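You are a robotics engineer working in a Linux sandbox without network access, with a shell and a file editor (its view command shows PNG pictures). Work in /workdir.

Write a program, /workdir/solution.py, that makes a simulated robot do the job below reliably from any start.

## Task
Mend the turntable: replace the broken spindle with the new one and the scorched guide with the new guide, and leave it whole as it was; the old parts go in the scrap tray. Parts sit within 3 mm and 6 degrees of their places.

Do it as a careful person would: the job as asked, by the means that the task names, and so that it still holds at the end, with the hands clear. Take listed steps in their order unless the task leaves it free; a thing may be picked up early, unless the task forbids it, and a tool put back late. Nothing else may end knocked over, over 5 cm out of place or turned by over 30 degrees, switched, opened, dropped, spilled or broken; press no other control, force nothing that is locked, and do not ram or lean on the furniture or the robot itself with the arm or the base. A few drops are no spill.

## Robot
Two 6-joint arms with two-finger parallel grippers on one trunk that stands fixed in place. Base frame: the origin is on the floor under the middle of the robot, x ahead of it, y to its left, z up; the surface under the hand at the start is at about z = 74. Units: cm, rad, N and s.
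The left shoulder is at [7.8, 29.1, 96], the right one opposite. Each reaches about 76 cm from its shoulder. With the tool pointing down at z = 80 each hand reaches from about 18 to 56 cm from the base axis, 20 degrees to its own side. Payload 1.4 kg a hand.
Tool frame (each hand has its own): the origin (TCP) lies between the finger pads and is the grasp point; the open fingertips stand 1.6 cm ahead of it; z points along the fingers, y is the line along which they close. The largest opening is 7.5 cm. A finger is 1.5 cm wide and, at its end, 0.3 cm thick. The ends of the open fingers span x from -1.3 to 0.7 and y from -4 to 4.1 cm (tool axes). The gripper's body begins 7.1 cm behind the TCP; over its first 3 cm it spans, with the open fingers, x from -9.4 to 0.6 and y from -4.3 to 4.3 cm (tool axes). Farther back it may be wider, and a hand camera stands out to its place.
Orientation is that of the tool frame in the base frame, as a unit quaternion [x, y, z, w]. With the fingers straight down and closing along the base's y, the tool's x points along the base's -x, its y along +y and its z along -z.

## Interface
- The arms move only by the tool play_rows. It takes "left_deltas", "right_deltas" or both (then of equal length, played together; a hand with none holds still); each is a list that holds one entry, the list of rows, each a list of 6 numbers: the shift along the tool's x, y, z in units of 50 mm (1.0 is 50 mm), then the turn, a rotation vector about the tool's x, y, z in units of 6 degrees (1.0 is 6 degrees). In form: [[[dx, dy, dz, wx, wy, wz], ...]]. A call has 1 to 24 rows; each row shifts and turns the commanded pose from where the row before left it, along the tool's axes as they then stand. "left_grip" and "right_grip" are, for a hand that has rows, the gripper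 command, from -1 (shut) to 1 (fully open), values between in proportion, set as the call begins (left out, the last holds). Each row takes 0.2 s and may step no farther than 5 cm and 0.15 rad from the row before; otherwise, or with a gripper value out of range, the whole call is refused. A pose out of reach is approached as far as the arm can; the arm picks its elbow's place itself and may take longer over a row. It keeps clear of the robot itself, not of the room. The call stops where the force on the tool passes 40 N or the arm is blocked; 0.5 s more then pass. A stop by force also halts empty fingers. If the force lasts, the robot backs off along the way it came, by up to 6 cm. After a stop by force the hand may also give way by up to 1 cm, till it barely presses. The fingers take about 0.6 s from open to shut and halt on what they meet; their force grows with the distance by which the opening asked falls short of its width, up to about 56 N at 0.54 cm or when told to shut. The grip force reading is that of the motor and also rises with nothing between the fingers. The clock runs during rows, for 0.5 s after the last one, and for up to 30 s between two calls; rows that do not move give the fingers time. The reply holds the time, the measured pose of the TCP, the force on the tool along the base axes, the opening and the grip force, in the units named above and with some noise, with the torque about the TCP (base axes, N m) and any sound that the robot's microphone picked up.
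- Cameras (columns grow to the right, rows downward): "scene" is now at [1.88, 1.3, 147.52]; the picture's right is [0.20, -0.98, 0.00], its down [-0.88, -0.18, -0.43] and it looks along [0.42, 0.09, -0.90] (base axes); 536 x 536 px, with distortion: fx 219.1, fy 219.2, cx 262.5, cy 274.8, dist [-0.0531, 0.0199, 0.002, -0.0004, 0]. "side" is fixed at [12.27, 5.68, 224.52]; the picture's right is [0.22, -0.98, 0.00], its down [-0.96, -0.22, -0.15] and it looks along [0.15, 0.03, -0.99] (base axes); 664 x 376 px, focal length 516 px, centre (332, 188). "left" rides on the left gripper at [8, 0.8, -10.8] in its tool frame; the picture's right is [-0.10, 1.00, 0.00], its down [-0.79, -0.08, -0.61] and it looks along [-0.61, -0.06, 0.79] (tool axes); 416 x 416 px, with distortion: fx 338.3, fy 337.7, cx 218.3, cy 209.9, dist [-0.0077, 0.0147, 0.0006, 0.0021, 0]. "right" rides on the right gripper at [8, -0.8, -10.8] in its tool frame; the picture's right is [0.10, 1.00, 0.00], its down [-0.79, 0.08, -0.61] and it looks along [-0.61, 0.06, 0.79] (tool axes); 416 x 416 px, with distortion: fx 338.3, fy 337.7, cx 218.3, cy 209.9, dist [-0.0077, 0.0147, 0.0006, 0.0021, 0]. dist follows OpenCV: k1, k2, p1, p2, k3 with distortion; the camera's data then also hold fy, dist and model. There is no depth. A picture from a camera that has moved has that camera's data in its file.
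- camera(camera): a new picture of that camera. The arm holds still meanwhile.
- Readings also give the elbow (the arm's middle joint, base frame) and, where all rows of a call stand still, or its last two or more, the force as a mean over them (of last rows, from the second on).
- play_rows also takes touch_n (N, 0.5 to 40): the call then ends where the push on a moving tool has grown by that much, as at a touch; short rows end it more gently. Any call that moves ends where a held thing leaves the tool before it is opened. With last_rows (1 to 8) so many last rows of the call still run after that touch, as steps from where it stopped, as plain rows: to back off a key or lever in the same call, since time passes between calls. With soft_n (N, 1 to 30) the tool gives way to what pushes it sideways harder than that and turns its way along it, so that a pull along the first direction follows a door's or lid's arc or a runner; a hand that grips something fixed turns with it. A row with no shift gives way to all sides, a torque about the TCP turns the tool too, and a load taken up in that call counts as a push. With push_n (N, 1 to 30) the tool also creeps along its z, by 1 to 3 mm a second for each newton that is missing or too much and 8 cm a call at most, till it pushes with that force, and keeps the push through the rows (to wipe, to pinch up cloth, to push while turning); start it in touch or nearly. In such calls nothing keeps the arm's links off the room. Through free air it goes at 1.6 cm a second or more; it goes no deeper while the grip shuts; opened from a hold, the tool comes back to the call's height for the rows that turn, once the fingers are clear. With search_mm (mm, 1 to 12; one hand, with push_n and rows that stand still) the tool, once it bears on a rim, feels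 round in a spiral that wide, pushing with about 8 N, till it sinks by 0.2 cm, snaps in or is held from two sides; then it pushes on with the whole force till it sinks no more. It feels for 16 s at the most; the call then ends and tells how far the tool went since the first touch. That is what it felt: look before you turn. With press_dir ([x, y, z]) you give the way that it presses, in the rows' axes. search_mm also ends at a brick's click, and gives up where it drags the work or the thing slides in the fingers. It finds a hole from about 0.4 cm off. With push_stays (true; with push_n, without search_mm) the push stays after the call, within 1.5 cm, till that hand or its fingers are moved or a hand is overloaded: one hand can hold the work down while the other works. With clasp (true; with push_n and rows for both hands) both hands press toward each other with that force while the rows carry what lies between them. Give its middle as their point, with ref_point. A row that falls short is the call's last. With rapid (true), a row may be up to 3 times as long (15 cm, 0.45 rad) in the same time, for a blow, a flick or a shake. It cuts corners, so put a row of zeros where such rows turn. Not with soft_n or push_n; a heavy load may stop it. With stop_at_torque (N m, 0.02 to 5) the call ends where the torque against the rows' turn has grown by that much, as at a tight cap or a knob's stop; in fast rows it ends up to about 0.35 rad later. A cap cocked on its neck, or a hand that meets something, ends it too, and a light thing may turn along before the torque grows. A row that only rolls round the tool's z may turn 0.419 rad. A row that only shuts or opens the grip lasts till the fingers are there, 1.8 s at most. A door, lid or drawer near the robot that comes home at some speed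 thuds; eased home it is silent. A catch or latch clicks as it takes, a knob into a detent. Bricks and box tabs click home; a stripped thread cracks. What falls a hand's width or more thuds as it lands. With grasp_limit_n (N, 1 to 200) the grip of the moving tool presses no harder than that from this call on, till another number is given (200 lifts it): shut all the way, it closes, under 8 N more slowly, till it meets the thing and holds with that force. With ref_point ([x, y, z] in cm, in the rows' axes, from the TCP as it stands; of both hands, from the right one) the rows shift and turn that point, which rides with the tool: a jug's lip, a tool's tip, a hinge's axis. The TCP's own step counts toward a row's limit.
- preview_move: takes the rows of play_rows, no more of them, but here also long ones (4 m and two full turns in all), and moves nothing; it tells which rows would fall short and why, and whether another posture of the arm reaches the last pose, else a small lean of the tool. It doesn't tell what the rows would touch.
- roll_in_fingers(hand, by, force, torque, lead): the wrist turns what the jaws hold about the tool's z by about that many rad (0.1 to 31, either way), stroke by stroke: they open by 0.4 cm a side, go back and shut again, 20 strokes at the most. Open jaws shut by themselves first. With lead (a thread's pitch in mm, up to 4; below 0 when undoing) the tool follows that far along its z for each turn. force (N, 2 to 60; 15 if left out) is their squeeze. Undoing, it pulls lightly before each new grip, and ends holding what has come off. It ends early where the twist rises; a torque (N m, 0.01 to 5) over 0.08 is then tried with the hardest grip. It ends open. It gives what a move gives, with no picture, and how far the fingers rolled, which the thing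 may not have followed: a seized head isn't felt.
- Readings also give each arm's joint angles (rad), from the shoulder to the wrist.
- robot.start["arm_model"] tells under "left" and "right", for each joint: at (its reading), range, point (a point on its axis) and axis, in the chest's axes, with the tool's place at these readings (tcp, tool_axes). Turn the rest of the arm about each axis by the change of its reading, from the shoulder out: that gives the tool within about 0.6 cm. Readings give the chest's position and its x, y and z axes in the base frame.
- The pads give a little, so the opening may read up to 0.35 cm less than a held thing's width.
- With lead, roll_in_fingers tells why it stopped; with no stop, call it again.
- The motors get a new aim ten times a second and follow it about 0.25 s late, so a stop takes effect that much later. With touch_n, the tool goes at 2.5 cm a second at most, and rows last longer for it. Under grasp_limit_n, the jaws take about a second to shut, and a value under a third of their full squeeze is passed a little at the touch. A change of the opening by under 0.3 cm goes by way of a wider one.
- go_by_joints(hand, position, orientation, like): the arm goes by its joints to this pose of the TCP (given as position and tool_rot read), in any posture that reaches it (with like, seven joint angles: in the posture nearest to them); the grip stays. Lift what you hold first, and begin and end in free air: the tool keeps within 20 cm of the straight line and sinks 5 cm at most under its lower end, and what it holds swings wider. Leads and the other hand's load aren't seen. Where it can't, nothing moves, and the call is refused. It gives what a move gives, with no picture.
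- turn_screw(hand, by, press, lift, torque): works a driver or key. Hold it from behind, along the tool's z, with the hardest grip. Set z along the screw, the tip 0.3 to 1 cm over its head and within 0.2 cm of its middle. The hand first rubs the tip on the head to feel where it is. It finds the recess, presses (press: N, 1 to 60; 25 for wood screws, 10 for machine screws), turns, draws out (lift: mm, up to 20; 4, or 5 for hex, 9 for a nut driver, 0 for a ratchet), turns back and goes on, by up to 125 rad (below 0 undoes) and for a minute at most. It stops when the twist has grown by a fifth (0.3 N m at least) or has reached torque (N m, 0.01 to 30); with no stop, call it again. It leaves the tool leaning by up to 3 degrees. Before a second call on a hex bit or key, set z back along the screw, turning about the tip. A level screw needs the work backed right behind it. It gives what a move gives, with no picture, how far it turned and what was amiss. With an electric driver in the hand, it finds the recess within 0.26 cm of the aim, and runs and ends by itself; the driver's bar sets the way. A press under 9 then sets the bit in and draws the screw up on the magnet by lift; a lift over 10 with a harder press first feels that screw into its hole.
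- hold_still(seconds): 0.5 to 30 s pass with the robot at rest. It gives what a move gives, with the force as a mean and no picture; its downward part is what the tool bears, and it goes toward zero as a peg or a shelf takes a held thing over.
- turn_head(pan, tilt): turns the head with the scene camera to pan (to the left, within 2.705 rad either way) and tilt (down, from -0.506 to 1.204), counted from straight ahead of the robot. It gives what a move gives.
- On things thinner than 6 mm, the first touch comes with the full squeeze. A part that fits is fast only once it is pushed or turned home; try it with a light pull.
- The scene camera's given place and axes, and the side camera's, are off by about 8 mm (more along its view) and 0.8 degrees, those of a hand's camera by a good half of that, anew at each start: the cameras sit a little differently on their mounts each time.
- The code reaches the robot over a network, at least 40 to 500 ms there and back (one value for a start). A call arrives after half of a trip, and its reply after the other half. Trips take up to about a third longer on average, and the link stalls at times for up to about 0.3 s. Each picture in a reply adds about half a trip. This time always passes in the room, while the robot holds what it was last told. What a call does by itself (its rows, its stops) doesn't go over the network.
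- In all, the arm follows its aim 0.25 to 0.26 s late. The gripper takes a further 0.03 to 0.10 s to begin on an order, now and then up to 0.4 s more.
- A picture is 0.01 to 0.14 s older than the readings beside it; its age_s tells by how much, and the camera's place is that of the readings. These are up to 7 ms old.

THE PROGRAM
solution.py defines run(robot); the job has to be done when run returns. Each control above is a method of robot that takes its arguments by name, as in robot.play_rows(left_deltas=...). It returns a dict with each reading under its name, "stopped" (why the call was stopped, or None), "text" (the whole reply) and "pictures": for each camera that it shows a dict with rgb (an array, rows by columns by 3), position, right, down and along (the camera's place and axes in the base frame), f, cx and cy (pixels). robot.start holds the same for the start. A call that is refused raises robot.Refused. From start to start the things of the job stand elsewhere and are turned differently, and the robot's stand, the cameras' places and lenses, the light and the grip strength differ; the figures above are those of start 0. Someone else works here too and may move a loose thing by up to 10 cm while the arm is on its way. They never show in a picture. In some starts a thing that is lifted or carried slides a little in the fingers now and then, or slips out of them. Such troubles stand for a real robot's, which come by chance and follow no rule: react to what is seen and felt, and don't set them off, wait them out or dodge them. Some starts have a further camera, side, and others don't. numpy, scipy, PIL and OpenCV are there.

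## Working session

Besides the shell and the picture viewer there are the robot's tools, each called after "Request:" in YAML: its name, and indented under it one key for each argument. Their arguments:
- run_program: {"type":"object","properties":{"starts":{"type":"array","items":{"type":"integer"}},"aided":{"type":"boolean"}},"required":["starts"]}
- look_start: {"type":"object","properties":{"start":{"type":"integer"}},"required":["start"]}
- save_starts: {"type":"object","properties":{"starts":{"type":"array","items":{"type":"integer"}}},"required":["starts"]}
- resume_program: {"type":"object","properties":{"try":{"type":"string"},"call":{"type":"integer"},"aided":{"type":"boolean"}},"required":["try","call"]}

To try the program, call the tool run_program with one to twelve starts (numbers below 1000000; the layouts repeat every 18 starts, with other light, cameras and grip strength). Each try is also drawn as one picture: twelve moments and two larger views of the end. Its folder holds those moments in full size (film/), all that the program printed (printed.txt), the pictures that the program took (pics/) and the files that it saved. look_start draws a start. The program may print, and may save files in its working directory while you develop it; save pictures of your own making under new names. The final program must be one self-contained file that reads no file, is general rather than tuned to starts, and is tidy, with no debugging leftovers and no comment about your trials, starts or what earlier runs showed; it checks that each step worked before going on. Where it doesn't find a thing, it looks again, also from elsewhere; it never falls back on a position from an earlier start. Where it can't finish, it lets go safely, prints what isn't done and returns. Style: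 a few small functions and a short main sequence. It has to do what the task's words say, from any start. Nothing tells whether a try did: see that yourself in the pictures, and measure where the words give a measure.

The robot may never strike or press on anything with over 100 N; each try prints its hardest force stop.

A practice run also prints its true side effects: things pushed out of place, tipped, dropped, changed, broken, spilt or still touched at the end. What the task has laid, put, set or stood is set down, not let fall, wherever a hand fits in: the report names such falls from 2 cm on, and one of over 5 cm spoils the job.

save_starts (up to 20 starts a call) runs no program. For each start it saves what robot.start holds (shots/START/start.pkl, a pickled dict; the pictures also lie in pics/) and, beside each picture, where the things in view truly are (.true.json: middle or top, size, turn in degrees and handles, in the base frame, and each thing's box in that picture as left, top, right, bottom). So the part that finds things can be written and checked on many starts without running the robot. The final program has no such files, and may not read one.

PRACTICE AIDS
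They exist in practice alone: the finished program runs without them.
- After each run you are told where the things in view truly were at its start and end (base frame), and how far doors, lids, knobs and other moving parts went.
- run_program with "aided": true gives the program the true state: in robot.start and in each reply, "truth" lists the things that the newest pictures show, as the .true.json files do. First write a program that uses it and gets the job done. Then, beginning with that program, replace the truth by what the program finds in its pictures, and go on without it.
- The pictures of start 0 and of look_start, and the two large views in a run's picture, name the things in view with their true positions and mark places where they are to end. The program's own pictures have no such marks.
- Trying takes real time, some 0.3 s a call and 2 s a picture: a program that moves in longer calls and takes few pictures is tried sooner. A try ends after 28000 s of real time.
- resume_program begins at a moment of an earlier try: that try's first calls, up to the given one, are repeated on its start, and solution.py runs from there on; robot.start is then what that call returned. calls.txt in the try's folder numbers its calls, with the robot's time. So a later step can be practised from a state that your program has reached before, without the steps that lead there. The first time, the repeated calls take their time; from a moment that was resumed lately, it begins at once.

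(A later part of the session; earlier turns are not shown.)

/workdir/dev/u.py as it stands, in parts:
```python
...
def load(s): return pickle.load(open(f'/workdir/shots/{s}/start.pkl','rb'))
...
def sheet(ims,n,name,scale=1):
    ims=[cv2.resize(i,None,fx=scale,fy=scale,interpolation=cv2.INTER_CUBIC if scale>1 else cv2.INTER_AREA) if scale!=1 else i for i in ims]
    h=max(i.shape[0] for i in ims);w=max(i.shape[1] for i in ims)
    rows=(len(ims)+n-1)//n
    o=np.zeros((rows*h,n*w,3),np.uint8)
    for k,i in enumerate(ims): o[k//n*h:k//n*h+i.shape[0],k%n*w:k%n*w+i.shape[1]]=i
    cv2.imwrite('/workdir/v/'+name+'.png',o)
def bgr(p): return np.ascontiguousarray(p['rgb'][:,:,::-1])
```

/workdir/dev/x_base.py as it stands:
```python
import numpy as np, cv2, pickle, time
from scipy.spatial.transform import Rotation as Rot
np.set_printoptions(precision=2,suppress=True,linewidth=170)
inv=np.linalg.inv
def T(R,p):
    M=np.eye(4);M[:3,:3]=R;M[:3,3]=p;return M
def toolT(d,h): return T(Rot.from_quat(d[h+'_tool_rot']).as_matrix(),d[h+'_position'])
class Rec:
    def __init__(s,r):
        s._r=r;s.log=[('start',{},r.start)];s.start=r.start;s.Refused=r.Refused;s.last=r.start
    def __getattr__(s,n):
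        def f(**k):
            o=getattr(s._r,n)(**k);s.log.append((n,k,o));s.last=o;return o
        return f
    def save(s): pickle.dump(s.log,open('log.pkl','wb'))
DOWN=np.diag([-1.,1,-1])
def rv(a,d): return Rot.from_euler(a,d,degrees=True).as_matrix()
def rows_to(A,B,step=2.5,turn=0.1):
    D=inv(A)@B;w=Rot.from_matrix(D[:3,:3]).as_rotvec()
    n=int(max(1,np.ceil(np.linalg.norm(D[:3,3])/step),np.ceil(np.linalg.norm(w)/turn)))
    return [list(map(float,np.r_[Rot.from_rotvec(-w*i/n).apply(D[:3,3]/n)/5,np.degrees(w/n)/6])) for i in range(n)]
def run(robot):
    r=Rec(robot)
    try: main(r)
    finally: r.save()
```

View /workdir/v/a.png

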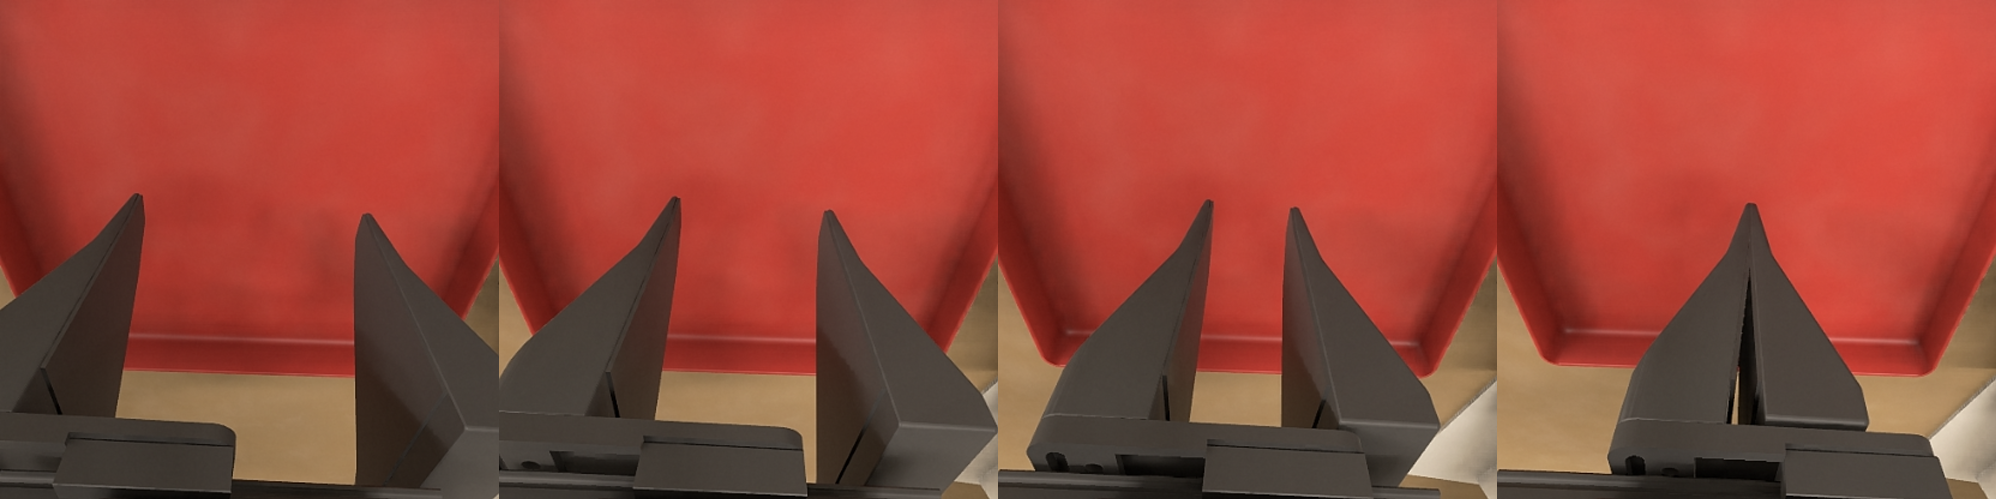

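View /workdir/v/b.png

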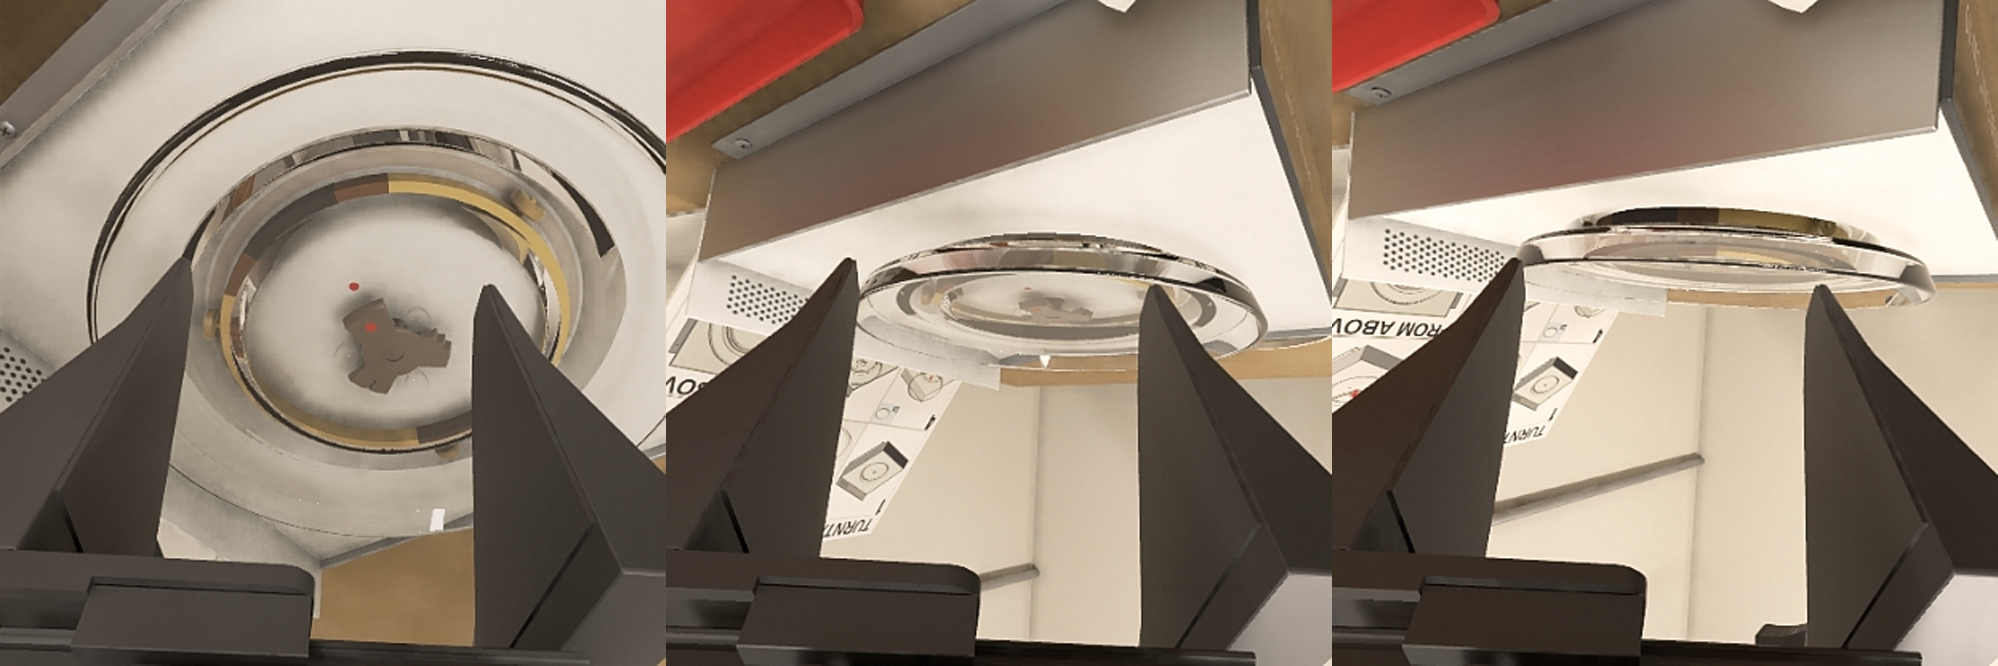

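```bash
cd /workdir/dev; python3 -c "
from u import *
L=pickle.load(open('../runs/004_start0/log.pkl','rb'))
ims=[bgr(o['pictures']['right']) for n,k,o in L if n=='camera']
a=cv2.resize(ims[6][110:210,100:390][::-1,::-1],None,fx=5,fy=5,interpolation=cv2.INTER_CUBIC)
b=cv2.resize(ims[5][130:245,100:390][::-1,::-1],None,fx=5,fy=5,interpolation=cv2.INTER_CUBIC)
cv2.imwrite('../v/a.png',np.vstack([a,b]))
"
```

```text
(no output)
```

View /workdir/v/a.png

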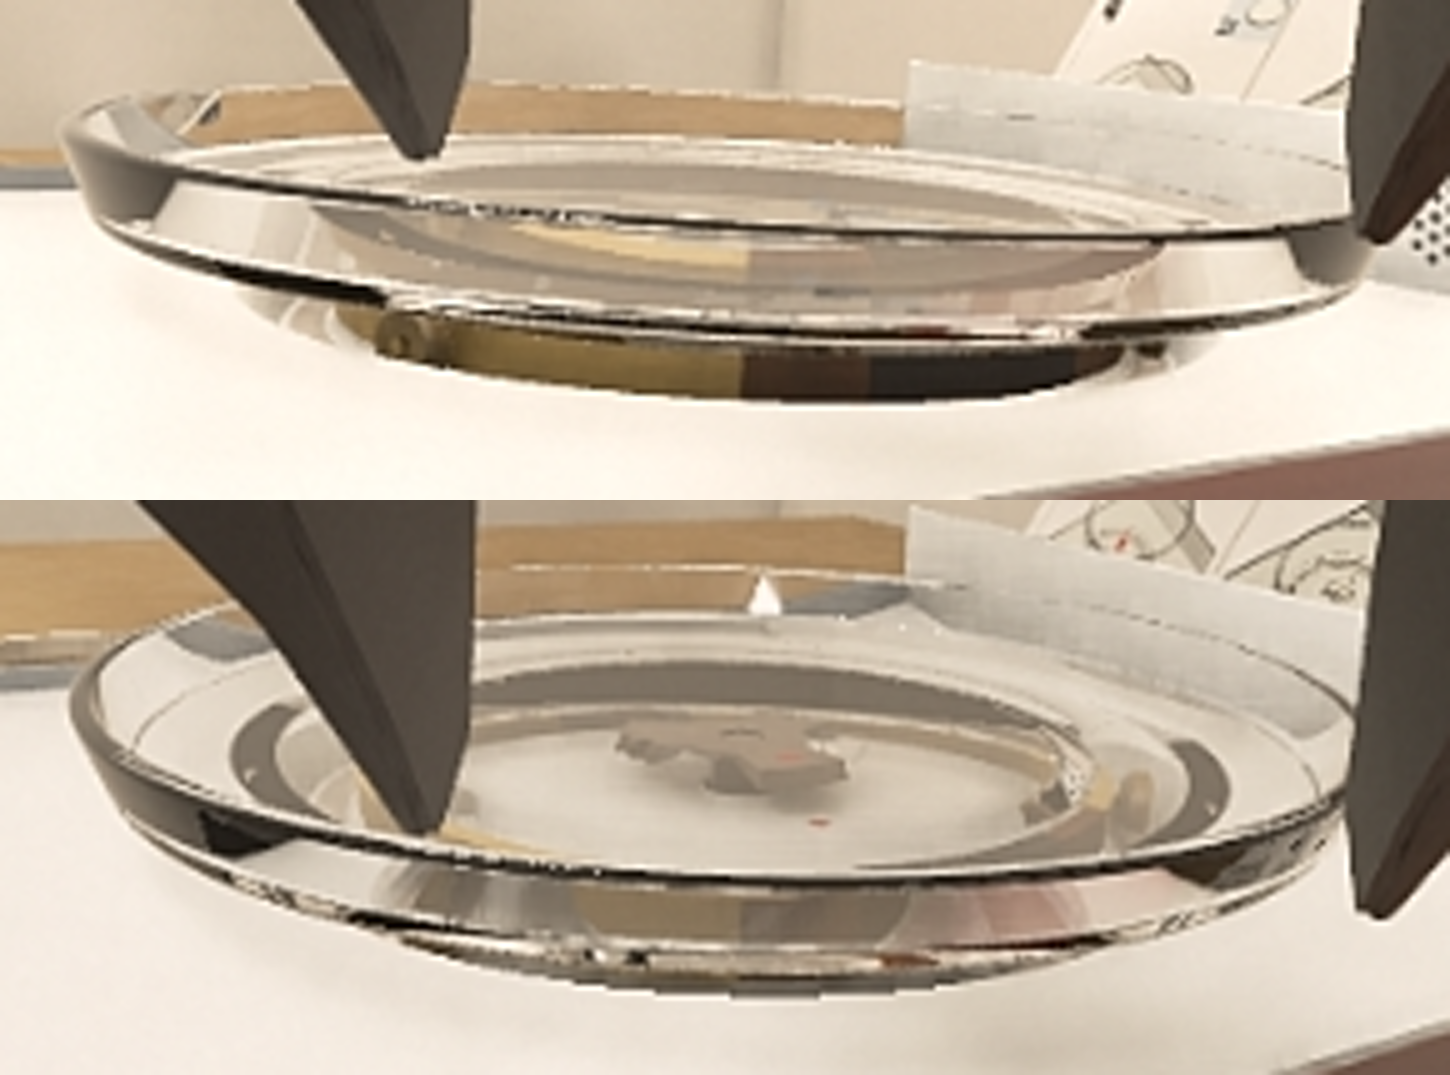

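View /workdir/runs/004_start0/film.png

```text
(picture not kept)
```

```bash
cd /workdir/dev; cat >> x_base.py <<'EOF'
def rotm(w): return cv2.Rodrigues(np.asarray(w,float))[0]
def rotv(R): return Rot.from_matrix(R).as_rotvec()
class Kin:
    def __init__(s,start,h):
        m=start['arm_model'][h];u=[0,1,3,4,5,6];s.u=u;c=np.array([0,0,96.])
        s.at=np.array(m['at'])[u];s.ax=np.array(m['axis'])[u];s.ax/=np.linalg.norm(s.ax,axis=1)[:,None]
        s.pt=np.array(m['point'])[u]+c;s.rng=np.array(m['range'])[u]
        s.E=T(Rot.from_matrix(np.array(m['tool_axes']).T).as_matrix(),m['tcp']+c)
    def fk(s,q,jac=False):
        M=np.eye(4);A=[];P=[]
        for a,p,d in zip(s.ax,s.pt,q-s.at):
            A.append(M[:3,:3]@a);P.append(M[:3,:3]@p+M[:3,3])
            R=rotm(a*d);M=M@T(R,p-R@p)
        M=M@s.E
        if jac: return M,np.c_[np.cross(A,M[:3,3]-np.array(P)),A].T
        return M
    def ik(s,B,q):
        q=np.array(q,float)
        for i in range(40):
            M,J=s.fk(q,True);e=np.r_[B[:3,3]-M[:3,3],10*rotv(B[:3,:3]@M[:3,:3].T)];J[3:]*=10
            if np.linalg.norm(e)<1e-3: return q
            d=np.linalg.solve(J.T@J+0.05*np.eye(6),J.T@e);q+=d*min(1,0.5/np.abs(d).max())
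        return None
    def margin(s,q): return -9 if q is None else min((q-s.rng[:,0]).min(),(s.rng[:,1]-q).min())
class Arm:
    def __init__(s,r,h):
        s.r=r;s.h=h;s.k=Kin(r.start,h);s.C=toolT(r.start,h);s.o=r.start;s.qc=s.q
    @property
    def q(s): return np.array(s.o[s.h+'_joint angles'])[s.k.u]
    def go(s,B,grip=None,step=2.5,turn=.1,wait=0,quiet=False,**k):
        rows=rows_to(s.C,B,step,turn)+[[0.]*6]*wait
        if grip is not None: k[s.h+'_grip']=grip
        for i in range(0,len(rows),24):
            o=s.o=s.r.play_rows(**{s.h+'_deltas':[rows[i:i+24]]},**k)
            if o['stopped']: break
        M=toolT(o,s.h)
        s.C=M if o['stopped'] else B
        o['cmd']=B;o['hand']=s.h
        if not quiet: print(o['t'],s.h,'cmd',B[:3,3],'err',M[:3,3]-B[:3,3],np.degrees(rotv(M[:3,:3]@B[:3,:3].T)),o[s.h+'_contact_force'],o[s.h+'_ft_torque'],o[s.h+'_grip_width'],o[s.h+'_gripper_force'],o['stopped'],o.get('sound',''))
        return o
    def pic(s,cam=None):
        o=s.r.camera(camera=cam or s.h);o['state']=s.o
        return o
EOF
cat > x2.py <<'EOF'
def main(r):
    rng=np.random.default_rng(1)
    c=np.array([t['centre'] for t in r.start['truth'] if t['name']=='glass platter'][0])
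    A={h:Arm(r,h) for h in ['left','right']}
    park={'left':T(rv('z',20)@DOWN,(30,42,97)),'right':T(rv('z',-20)@DOWN,(30,-42,97))}
    for h in A: A[h].go(park[h],quiet=True)
    for h,a in A.items():
        sg=1 if h=='left' else -1
        az=np.degrees(np.arctan2(c[1]-30*sg,c[0]-6))
        a.go(T(rv('z',az)@DOWN,(c[0]-8,c[1]+5*sg,96)),quiet=True)
        n=0
        while n<22:
            R=rv('z',az)@rv('x',rng.uniform(-25,25))@rv('y',rng.uniform(-25,15))@rv('z',rng.uniform(-100,100))@DOWN
            d=R@np.array([-0.55,0,.83]);z=rng.uniform(88,97)
            p=np.r_[c[:2]+rng.uniform(-4,4,2),80]+d*(z-80)/d[2]*0.4
            B=T(R,p)
            if any(a.k.margin(a.k.ik(T(a.C[:3,:3]@rotm(rotv(a.C[:3,:3].T@R)*f),a.C[:3,3]*(1-f)+p*f),a.q))<0.08 for f in np.linspace(.1,1,8)): continue
            a.go(B,quiet=True,wait=2,turn=.14);a.pic();n+=1
        a.go(T(rv('z',az)@DOWN,(c[0]-4,c[1]+2*sg,88)),quiet=True,wait=2)
        q=a.k.ik(a.C,a.q)
        if h=='right':
          for j in range(6):
            for d in [1,1,-1,-1,-1,-1,1,1]:
                q[j]+=d*(.008 if j<3 else .02)
                a.go(a.k.fk(q),quiet=True,wait=1);a.pic()
        a.go(T(rv('z',az)@DOWN,(c[0]-8,c[1]+5*sg,96)),quiet=True)
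        a.go(park[h],quiet=True)
EOF
cat x_base.py x2.py > ../solution.py
```

```text
(no output)
```

Request:
run_program:
  starts: [3,8,6]
  aided: true

```text
start 3: the program ran to its end; ended at 292 s after 194 calls; force stops 0; side effects: none; picture: runs/005_start3/film.png
truly, at the start (base frame, cm): new guide middle [42.5, 36.9, 74.7], turned -68.0 degrees; glass platter middle [43.0, 3.0, 81.1], turned -90.0 degrees; new spindle middle [28.1, -14.2, 75.4], turned -11.0 degrees; scorched guide middle [43.0, 3.0, 79.2], turned -40.0 degrees; scrap top [49.5, -29.0, 74.4], turned -90.0 degrees; drilled block middle [31.5, -22.0, 74.8], turned -90.0 degrees; scrap tray middle [49.5, -29.0, 75.5], turned -90.0 degrees; first new guide wheel middle [45.5, 29.4, 74.7], turned to -0.0 degrees (shut 0.0, open 360.0)
truly, at the end (base frame, cm): new guide middle [42.5, 36.9, 74.7], turned -68.0 degrees; glass platter middle [42.9, 2.9, 81.1], turned -78.0 degrees; new spindle middle [28.1, -14.2, 75.4], turned -11.0 degrees; scorched guide middle [43.0, 2.9, 79.2], turned -34.0 degrees; scrap top [49.5, -29.0, 74.4], turned -90.0 degrees; drilled block middle [31.5, -22.0, 74.8], turned -90.0 degrees; scrap tray middle [49.5, -29.0, 75.5], turned -90.0 degrees
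truly, parts that move: first new guide wheel turns from 0 (shut) to 360 (open) degrees: -0 at the start, -0 to -0 on the way, -0 at the end; third new guide wheel turns from 0 (shut) to 360 (open) degrees: -0 at the start, -0 to -0 on the way, -0 at the end

start 8: the program ran to its end; ended at 213 s after 194 calls; force stops 0; side effects: none; picture: runs/005_start8/film.png
truly, at the start (base frame, cm): new guide middle [44.6, 26.1, 74.7], turned -39.0 degrees; glass platter middle [38.0, -7.0, 81.1], turned -90.0 degrees; new spindle middle [25.4, -26.6, 75.4], turned -170.0 degrees; scrap top [44.5, -39.0, 74.4], turned -90.0 degrees; drilled block middle [26.5, -32.0, 74.8], turned -90.0 degrees; third new guide wheel middle [37.2, 23.2, 74.7], turned to -0.0 degrees (shut 0.0, open 360.0); scrap tray middle [44.5, -39.0, 75.5], turned -90.0 degrees
truly, at the end (base frame, cm): new guide middle [44.6, 26.1, 74.7], turned -39.0 degrees; glass platter middle [37.8, -7.0, 81.1], turned -75.0 degrees; new spindle middle [25.4, -26.6, 75.4], turned -170.0 degrees; scrap top [44.5, -39.0, 74.4], turned -90.0 degrees; drilled block middle [26.5, -32.0, 74.8], turned -90.0 degrees; scrap tray middle [44.5, -39.0, 75.5], turned -90.0 degrees; first new guide wheel middle [50.8, 21.0, 74.7], turned to 0.0 degrees (shut 0.0, open 360.0)
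truly, parts that move: third new guide wheel turns from 0 (shut) to 360 (open) degrees: -0 at the start, -0 to -0 on the way, -0 at the end; first new guide wheel turns from 0 (shut) to 360 (open) degrees: 0 at the start, 0 to 0 on the way, 0 at the end; second new guide wheel turns from 0 (shut) to 360 (open) degrees: -0 at the start, -0 to -0 on the way, -0 at the end

start 6: the program ran to its end; ended at 244 s after 194 calls; force stops 0; side effects: none; picture: runs/005_start6/film.png
truly, at the start (base frame, cm): new guide middle [44.3, 31.7, 74.7], turned -80.0 degrees; glass platter middle [43.0, -2.0, 81.1], turned -90.0 degrees; new spindle middle [24.8, -23.4, 75.4], turned 97.0 degrees; scrap top [49.5, -34.0, 74.4], turned -90.0 degrees; drilled block middle [31.5, -27.0, 74.8], turned -90.0 degrees; first new guide wheel middle [45.7, 23.8, 74.7], turned to 0.0 degrees (shut 0.0, open 360.0); scrap tray middle [49.5, -34.0, 75.5], turned -90.0 degrees
truly, at the end (base frame, cm): new guide middle [44.3, 31.7, 74.7], turned -80.0 degrees; glass platter middle [43.0, -2.0, 81.1], turned -72.0 degrees; new spindle middle [24.8, -23.4, 75.4], turned 97.0 degrees; scrap top [49.5, -34.0, 74.4], turned -90.0 degrees; drilled block middle [31.5, -27.0, 74.8], turned -90.0 degrees; scrap tray middle [49.5, -34.0, 75.5], turned -90.0 degrees
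truly, parts that move: first new guide wheel turns from 0 (shut) to 360 (open) degrees: 0 at the start, 0 to 0 on the way, 0 at the end; third new guide wheel turns from 0 (shut) to 360 (open) degrees: -0 at the start, -0 to -0 on the way, -0 at the end
```

```bash
cd /workdir/dev; cat > an1.py <<'EOF'
from u import *
from x_base import Kin
for run in ['005_start3','005_start8','005_start6']:
    L=pickle.load(open(f'../runs/{run}/log.pkl','rb'))
    s=[]
    for n,k,o in L:
        if n=='camera':
            t={t['name']:t for t in o['truth']}
            s.append((o['state']['t'],t.get('glass platter',{}).get('yaw'),t.get('broken spindle',{}).get('yaw')))
    print(run,s[::7])
K=Kin(L[0][2],'right')
np.set_printoptions(precision=1)
rows=[o for n,k,o in L if n=='play_rows' and o['hand']=='right']
q0=None
for o in rows[-51:-2]:
    q=np.array(o['right_joint angles'])[K.u];qc=K.ik(o['cmd'],q)
    if q0 is None:q0=qc
    M,J=K.fk(q,True);tau=J.T@np.r_[np.array(o['right_contact_force'])/100,o['right_ft_torque']]
    print(((qc-q0)*1000).round(),((q-q0)*1000).round(),tau.round(2)*10)
EOF
python3 an1.py
```

```text
005_start3 [(13.4, -90.0, None), (38.2, -72.0, None), (61.8, -84.0, None), (90.1, -105.0, None), (129.6, -105.0, None), (156.4, -105.0, None), (182.5, -82.0, None), (201.1, -78.0, None), (215.2, -78.0, None), (229.3, -78.0, None), (243.5, -78.0, None), (257.2, -78.0, None), (271.0, -78.0, None), (285.1, -78.0, None)]
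005_start8 [(12.9, -90.0, None), (30.0, -72.0, None), (47.7, -103.0, None), (68.5, -103.0, None), (103.2, -79.0, None), (128.0, -79.0, None), (145.0, -80.0, None), (158.1, -75.0, None), (166.5, -75.0, None), (174.8, -75.0, None), (183.2, -75.0, None), (191.7, -75.0, None), (200.1, -75.0, None), (208.5, -75.0, None)]
005_start6 [(12.9, -90.0, None), (32.9, -72.0, None), (52.8, -102.0, None), (76.1, -102.0, None), (113.3, -78.0, None), (136.2, -74.0, None), (158.2, -72.0, None), (172.7, -72.0, None), (183.7, -72.0, None), (194.6, -72.0, None), (205.5, -72.0, None), (216.5, -72.0, None), (227.7, -72.0, None), (238.5, -72.0, None)]
[0. 0. 0. 0. 0. 0.] [  4. -43.  49. -33.   5.   8.] [ 2.5 11.9 25.4 19.7 -0.4  0.7]
[ 8. -0.  0. -0. -0.  0.] [  8. -40.  42. -29.   5.   8.] [ 1.9  8.4 22.9 19.4 -0.1  0.6]
[16. -0.  0. -0.  0.  0.] [  9. -33.  34. -22.   5.   6.] [-4.2 10.3 22.1 17.2  1.9  0.3]
[ 8. -0.  0. -0. -0.  0.] [  6. -31.  30. -19.   5.   6.] [-2.7  8.7 21.  17.2  1.3 -0. ]
[-0. -0.  0. -0. -0.  0.] [  2. -29.  27. -15.   5.   5.] [ 0.9 12.7 25.4 19.5  0.2  0.2]
[-8. -0.  0. -0. -0. -0.] [ -1. -27.  21. -14.   5.   1.] [ 2.9  7.8 16.7 13.3 -1.1  0.8]
[-16.  -0.   0.  -0.  -0.   0.] [-12. -27.  23. -15.   5.   1.] [ 0.3  8.6 18.  14.  -0.1  0.5]
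[-8. -0.  0. -0. -0.  0.] [ -8. -27.  21. -14.   5.   3.] [ 1.2  9.4 20.5 16.4  0.2  0.2]
[ 0. -0.  0. -0.  0.  0.] [ -5. -26.  21. -14.   5.   3.] [-0.3  8.5 21.2 17.8  0.3 -0.2]
[ 0.  8.  0. -0.  0.  0.] [ -5. -26.  20. -15.   5.   3.] [-1.6  2.9  9.2  8.3  1.   0.1]
[ 0. 16.  0. -0.  0.  0.] [ -5. -15.  21. -15.   3.   1.] [-1.5  4.6 17.6 16.6  1.2 -0.2]
[ 0.  8.  0. -0.  0.  0.] [ -5. -13.  18. -14.   5.   3.] [-6.1  3.3  8.4  7.3  2.8 -0.7]
[ 0. -0.  0. -0.  0.  0.] [ -5. -13.   9.  -8.   5.   1.] [-1.8  7.9 14.7 11.   1.  -0.1]
[ 0. -8.  0. -0.  0.  0.] [ -5. -13.   9.  -8.   5.   1.] [-5.2  5.3  7.3  4.4  2.3 -0. ]
[  0. -16.   0.  -0.   0.   0.] [ -3. -13.   7.  -8.   5.   3.] [ 1.7  1.8 -2.7 -4.1 -0.8  0.3]
[ 0. -8.  0. -0.  0.  0.] [ -3. -13.  11. -12.   5.   1.] [ -0.1  -8.4 -15.4 -11.3   0.2   0.7]
[ 0. -0.  0. -0.  0.  0.] [ -3. -13.  13. -10.   5.   1.] [ 0.3  2.7  0.9 -0.8 -0.3  0.5]
[ 0. -0.  8. -0.  0.  0.] [ -3. -13.  20. -12.   5.   1.] [-3.5 -5.4 -9.8 -7.   1.7  0.1]
[ 0. -0. 16. -0.  0.  0.] [ -3. -13.  32. -12.   3.   1.] [ -1.6  -6.9 -15.4 -12.3   0.6   0.4]
[ 0. -0.  8. -0.  0.  0.] [ -3. -13.  34. -12.   5.   1.] [-1.5  1.3  1.5  0.9  0.5 -0.3]
[-0. -0.  0. -0.  0.  0.] [ -3. -13.  32. -14.   5.   1.] [ 1.7 -3.6 -3.6 -1.4 -1.   0.4]
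[ 0. -0. -8. -0.  0.  0.] [ -3. -13.  14. -12.   5.   1.] [-1.6  4.7 10.3  8.   0.9  0.1]
[ -0.  -0. -16.  -0.   0.   0.] [ -3. -13.  11. -12.   5.   1.] [-1.7  7.6 13.7 10.   0.6  0.1]
[ 0. -0. -8. -0.  0.  0.] [ -3. -13.  11. -14.   3.   1.] [ 2.1  4.5  7.   4.5 -0.7  0.6]
[ 0. -0.  0. -0.  0.  0.] [ -3. -13.  18. -15.   3.   1.] [-1.8 -5.6 -8.5 -5.7  0.7  0.3]
[ 0.  0. -0. 20.  0.  0.] [ -3. -13.  18. -12.   3.   1.] [  2.1  -8.5 -14.6 -10.6  -1.1   0.8]
[ 0. -0.  0. 40.  0.  0.] [ -3. -13.  20.  16.   3.   1.] [-1.9 -0.1  0.7  0.3  0.7  0.3]
[ 0. -0.  0. 20.  0.  0.] [ -3. -13.  20.  14.   3.   1.] [ 0.2  6.8 12.5  9.6  0.   0.5]
[ 0. -0.  0. -0.  0.  0.] [ -3. -13.  20.  -1.   3.   1.] [-2.1  0.4  3.2  3.4  0.7  0.3]
[  0.  -0.   0. -20.   0.  -0.] [ -1. -13.  20. -22.   5.   1.] [-4.   2.5  5.   4.1  1.4  0.1]
[  0.  -0.   0. -40.   0.  -0.] [ -3. -13.  18. -31.   5.   1.] [-1.4  7.8 15.7 12.6  0.7  0. ]
[ -0.  -0.   0. -20.  -0.   0.] [ -1. -13.  16. -36.   3.   1.] [-3.3  1.6 -0.6 -1.7  1.9 -0. ]
[-0. -0.  0. -0.  0.  0.] [ -1. -13.  16. -24.   5.   1.] [-2.   0.2 -1.  -1.4  0.7  0.2]
[-0. -0.  0. -0. 20. -0.] [ -3. -13.  16. -24.   7.   1.] [-1.4 -2.6 -1.6 -0.3  0.2  0.4]
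[-0. -0.  0. -0. 40. -0.] [ -1. -13.  16. -24.  28.   1.] [-1.4 -2.1 -6.4 -5.9 -0.   0.2]
[ 0. -0.  0. -0. 20.  0.] [ -1. -13.  18. -14.  26.   1.] [-0.3  8.2 15.1 11.  -0.1  0.2]
[ 0. -0.  0. -0.  0.  0.] [ -3. -13.  18. -14.   3.   1.] [-0.2  2.8  5.2  4.1  0.8  0.3]
[  0.  -0.   0.  -0. -20.   0.] [ -3. -13.  18. -14. -12.   1.] [ 0.4  7.1 11.9  8.1  0.4  0.1]
[  0.  -0.   0.  -0. -40.   0.] [ -3. -13.  16. -15. -35.   1.] [-2.4 -2.2 -7.3 -6.7  1.1  0.4]
[ -0.  -0.   0.  -0. -20.  -0.] [ -1. -13.  16. -15. -32.   1.] [-4.5 -4.4 -6.6 -4.4  1.1 -0.1]
[-0. -0.  0. -0. -0. -0.] [ -1. -13.  16. -15. -12.   1.] [-1.6 -1.5 -2.  -1.1 -0.1  0.6]
[ 0. -0.  0. -0.  0. 20.] [ -3. -13.  18. -14.  -9.   6.] [-2.5  0.9  5.3  5.4  0.7 -0.7]
[ 0. -0.  0. -0.  0. 40.] [ -3. -13.  18. -14.  -9.  22.] [-0.   9.3 15.1 10.3  0.1 -0.3]
[-0. -0.  0. -0. -0. 20.] [ -1. -13.  16. -12.  -9.  20.] [-2.9 11.1 21.  16.   0.9 -0.2]
[-0. -0.  0. -0. -0. -0.] [ -3. -13.  16. -10.  -7.   6.] [ 0.2  7.5 17.2 13.9 -0.5  0.3]
[ -0.  -0.   0.  -0.  -0. -20.] [ -1. -13.  14. -10.  -7.  -8.] [-1.8  7.8 12.3  8.3  0.4  0.3]
[ -0.  -0.   0.  -0.  -0. -40.] [ -3. -13.  14. -10.  -7. -34.] [-0.3  8.9 12.9  8.4 -0.6  0.5]
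[  0.  -0.   0.  -0.   0. -20.] [ -3. -12.  14. -12.  -7. -32.] [-2.9  6.6 11.1  7.9  0.7 -0.4]
[ 0. -0.  0. -0.  0.  0.] [ -1. -12.  14. -10.  -7. -16.] [-3.8  2.5  8.1  7.2  1.6 -0.6]
```

```bash
cd /workdir/dev; cat > an1.py <<'EOF'
from u import *
from x_base import Kin
np.set_printoptions(precision=2)
for run in ['005_start3','005_start8','005_start6']:
    L=pickle.load(open(f'../runs/{run}/log.pkl','rb'))
    K=Kin(L[0][2],'right')
    rows=[o for n,k,o in L if n=='play_rows' and o['hand']=='right']
    q0=None;print(run)
    for i,o in enumerate(rows[-51:-2]):
        q=np.array(o['right_joint angles'])[K.u];qc=K.ik(o['cmd'],q)
        if q0 is None:q0=qc
        if i%8==0: print(o['right_contact_force'],o['right_ft_torque'],o['right_position'])
    Q=np.array([np.array(o['right_joint angles'])[K.u]-q0 for o in rows[-51:-2]])*1000
    if run!='005_start6':
      for j in range(6): print(j,Q[j*8:j*8+9,j].round())
    for h in ['left','right']:
        K=Kin(L[0][2],h);E=[];prev=None
        for o in [o for n,k,o in L if n=='play_rows' and o['hand']==h][:24]:
            q=np.array(o[h+'_joint angles'])[K.u];qc=K.ik(o['cmd'],q)
            if prev is not None: E.append(np.c_[qc-prev,q-qc])
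            prev=qc
        E=np.array(E)
        for j in range(6):
            a=E[E[:,j,0]>.03,j,1]*1000;b=E[E[:,j,0]<-.03,j,1]*1000
            print(h,j,'up %.1f+-%.1f down %.1f+-%.1f'%(a.mean(),a.std(),b.mean(),b.std()),end=' | ')
        print()
EOF
python3 an1.py
```

```text
005_start3
[-7.2, -7.2, -2.0] [0.07, 0.0, 0.04] [39.18, 0.88, 88.66]
[2.4, 2.1, 2.0] [-0.04, 0.05, 0.06] [39.06, 0.87, 88.31]
[-6.1, -5.2, -1.5] [0.06, -0.01, 0.04] [39.07, 0.94, 88.44]
[-2.9, -3.8, -1.5] [0.03, -0.01, 0.04] [38.91, 0.87, 87.97]
[-2.0, -1.4, 0.1] [0.01, -0.01, 0.03] [39.13, 1.13, 88.01]
[0.6, 0.7, 0.3] [0.02, 0.03, 0.07] [38.89, 1.02, 88.03]
[-1.9, -2.4, -0.2] [0.04, 0.0, 0.09] [38.85, 0.94, 87.97]
0 [ -7.   2.   7.   4.   2.  -3. -12. -10.  -5.]
1 [-15. -13. -13. -15. -15. -13. -13. -13. -15.]
2 [10. 26. 45. 43. 17. 14.  5. 14. 28.]
3 [-15.  -8.   5.   8.   3. -20. -46. -44. -25.]
4 [ -9.   3.  26.  22.   5. -12. -33. -32. -12.]
5 [ -7.  10.  26.  26.  12. -13. -30. -28. -13.]
left 0 up -1.3+-9.2 down 5.2+-2.0 | left 1 up -23.6+-5.2 down 16.0+-12.3 | left 2 up -11.7+-13.6 down 21.6+-6.0 | left 3 up -16.4+-3.7 down 10.3+-23.5 | left 4 up -17.2+-10.7 down 8.3+-9.6 | left 5 up -8.9+-9.5 down 10.6+-4.3 | 
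right 0 up -4.1+-2.6 down 3.1+-2.8 | right 1 up -26.1+-9.3 down 18.8+-11.7 | right 2 up -7.0+-13.2 down 16.0+-21.8 | right 3 up -14.4+-12.1 down -0.5+-24.8 | right 4 up -12.5+-5.7 down 5.5+-7.6 | right 5 up -12.0+-9.2 down 11.8+-1.8 | 
005_start8
[-4.6, -3.4, -0.7] [-0.01, -0.09, 0.01] [33.97, -9.1, 88.27]
[-0.9, -2.3, -0.6] [0.0, 0.0, 0.05] [34.1, -9.12, 88.25]
[-0.2, -0.5, 0.6] [-0.01, -0.05, 0.01] [34.07, -9.1, 88.02]
[2.1, 1.7, 0.9] [-0.02, -0.01, -0.03] [34.26, -8.93, 88.24]
[1.4, 0.4, 0.3] [0.01, -0.07, 0.04] [34.4, -8.78, 88.1]
[1.2, 1.3, 0.6] [0.06, -0.01, -0.01] [33.98, -8.82, 88.16]
[-2.1, -1.4, -0.2] [0.04, 0.01, 0.04] [33.91, -9.03, 88.02]
0 [ 5.  7. 12.  8.  7.  1. -6. -4. -0.]
1 [-18. -18. -11. -11. -11. -11. -11. -11. -11.]
2 [14. 14. 15. 15. 15. 15.  3.  3.  3.]
3 [-11.  -1.  17.  18.  -1. -18. -39. -36. -24.]
4 [  5.  10.  29.  28.  14. -11. -30. -28. -11.]
5 [ -6.   3.  27.  27.   5. -11. -30. -30. -11.]
left 0 up -4.0+-5.4 down 1.9+-3.3 | left 1 up -26.2+-5.3 down 15.7+-13.7 | left 2 up -3.9+-9.6 down 26.3+-12.9 | left 3 up -18.7+-12.2 down 11.2+-21.8 | left 4 up -15.5+-8.3 down 13.8+-3.7 | left 5 up -10.3+-13.3 down 12.2+-2.1 | 
right 0 up -2.7+-3.2 down 4.7+-3.1 | right 1 up -20.6+-6.0 down 9.6+-12.8 | right 2 up -3.7+-8.0 down 14.8+-11.7 | right 3 up -16.0+-5.4 down -5.2+-22.7 | right 4 up -10.3+-4.2 down 9.7+-4.9 | right 5 up -13.5+-6.3 down 11.1+-4.7 | 
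005_start6
[-7.2, -4.8, -1.5] [-0.03, -0.09, -0.05] [38.8, -4.01, 88.56]
[-6.0, -4.8, -0.8] [0.02, -0.04, 0.01] [39.11, -4.2, 88.57]
[0.1, 0.3, -0.7] [0.0, 0.01, -0.04] [39.14, -4.13, 88.23]
[2.2, 1.3, 0.9] [-0.01, -0.01, -0.04] [39.1, -4.12, 88.14]
[0.6, 0.0, -0.2] [0.01, -0.02, -0.04] [39.25, -3.93, 88.1]
[0.6, 0.2, 0.3] [0.02, 0.04, -0.07] [38.91, -3.9, 88.12]
[-1.9, -2.7, -0.1] [0.02, -0.03, 0.02] [38.97, -4.01, 88.16]
left 0 up -6.1+-3.6 down 2.8+-3.1 | left 1 up -19.4+-3.2 down 18.6+-14.2 | left 2 up -13.3+-11.5 down 11.4+-7.3 | left 3 up -9.6+-8.4 down 18.9+-16.8 | left 4 up -15.2+-9.0 down 11.4+-2.8 | left 5 up -9.8+-8.5 down 13.0+-4.0 | 
right 0 up -3.6+-2.6 down 5.9+-2.7 | right 1 up -26.4+-6.8 down 9.7+-15.0 | right 2 up -5.6+-10.9 down 17.1+-16.7 | right 3 up -16.9+-8.8 down -6.9+-22.9 | right 4 up -7.9+-6.0 down 8.9+-6.2 | right 5 up -14.8+-8.8 down 13.1+-3.9 | 
```

```bash
cd /workdir/dev; python3 -c "
from u import *
d=load(15);im=bgr(d['pictures']['scene'])
a=cv2.resize(im[225:380,60:330],None,fx=4,fy=4,interpolation=cv2.INTER_CUBIC)
L=pickle.load(open('../runs/005_start3/log.pkl','rb'))
ims=[bgr(list(o['pictures'].values())[0]) for n,k,o in L if n=='camera']
sheet([ims[i] for i in [1,3,5,8,24,27,30,33]],4,'b')
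b=cv2.imread('../v/b.png');o=np.zeros((a.shape[0]+b.shape[0],b.shape[1],3),np.uint8);o[:a.shape[0],:a.shape[1]]=a;o[a.shape[0]:]=b
cv2.imwrite('../v/a.png',o)
"
```

```text
(no output)
```

View /workdir/v/a.png

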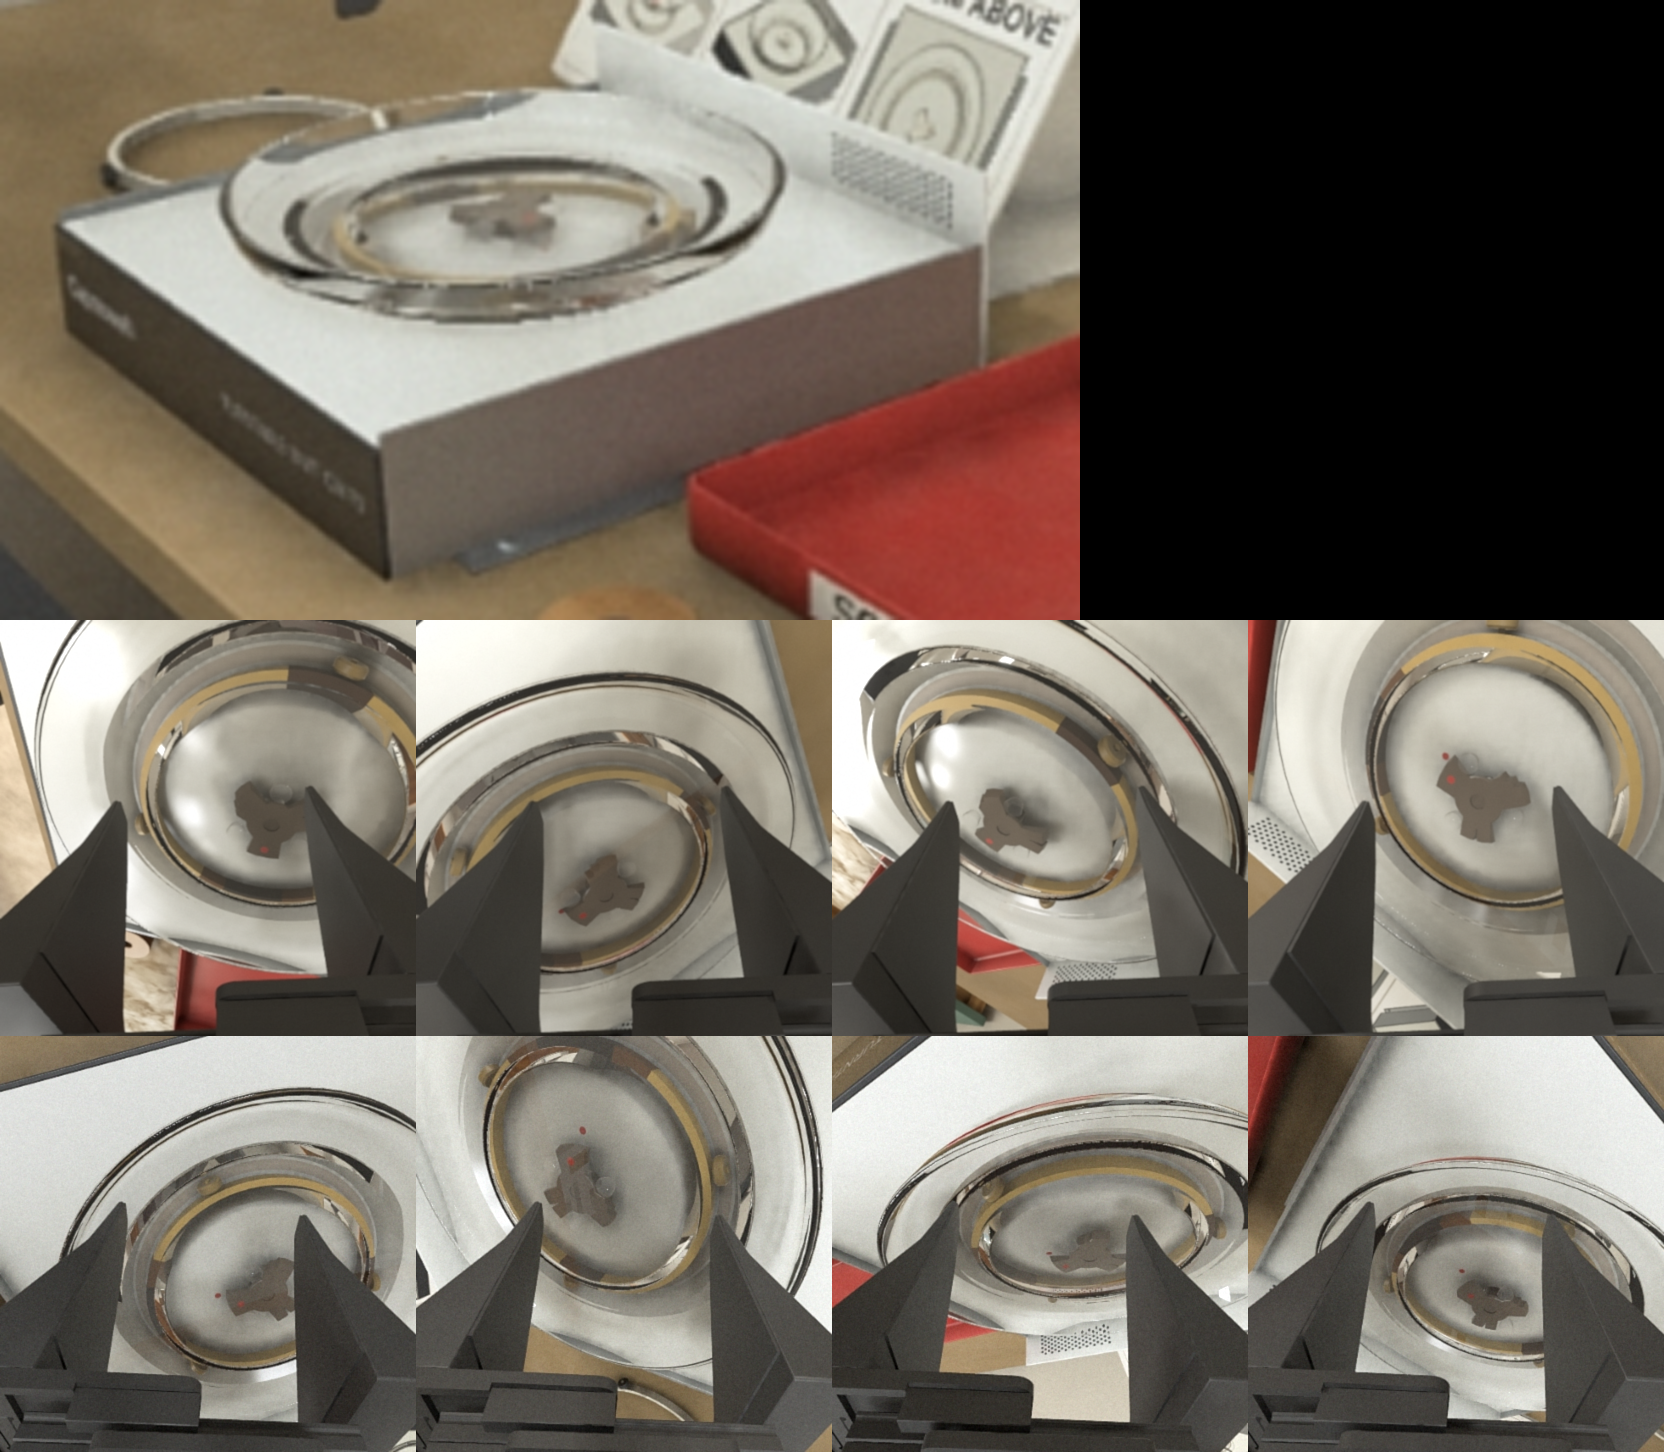

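```bash
cd /workdir/dev; cat >> x_base.py <<'EOF'
def tr(o,*names):
    t={t['name']:t for t in o['truth']}
    for n in names:
        if n in t: print('    ',n,t[n]['centre'],'yaw',t[n]['yaw'],'tilt',t[n]['tilt'],t[n]['foot_top_z'])
    return t
EOF
cat > x3.py <<'EOF'
def main(r):
    c=np.array([t['centre'] for t in r.start['truth'] if t['name']=='glass platter'][0])
    L,Rr=Arm(r,'left'),Arm(r,'right')
    Rr.go(T(rv('z',55)@rv('y',-20)@DOWN,(30,-6,90)))
    R=rv('x',-27)@DOWN
    tip=np.array([c[0],c[1]+11.3,81.0])
    P=lambda d,up=0:T(R,tip-R[:,2]*(1.6+d)+[0,0,up])
    L.go(P(5),grip=0);L.pic()
    L.go(P(2),grip=-.3);L.pic();Rr.pic()
    L.go(P(-1.5),step=.3,touch_n=5);L.pic();tr(Rr.pic(),'glass platter')
    L.go(L.C,grip=-1,wait=4);L.pic();tr(Rr.pic(),'glass platter')
    for i in range(5):
        L.go(T(np.eye(3),[0,0,1.5])@L.C,step=.5,wait=2);L.pic();tr(Rr.pic(),'glass platter')
    print(L.o['text'])
EOF
cat x_base.py x3.py > ../solution.py
```

```text
(no output)
```

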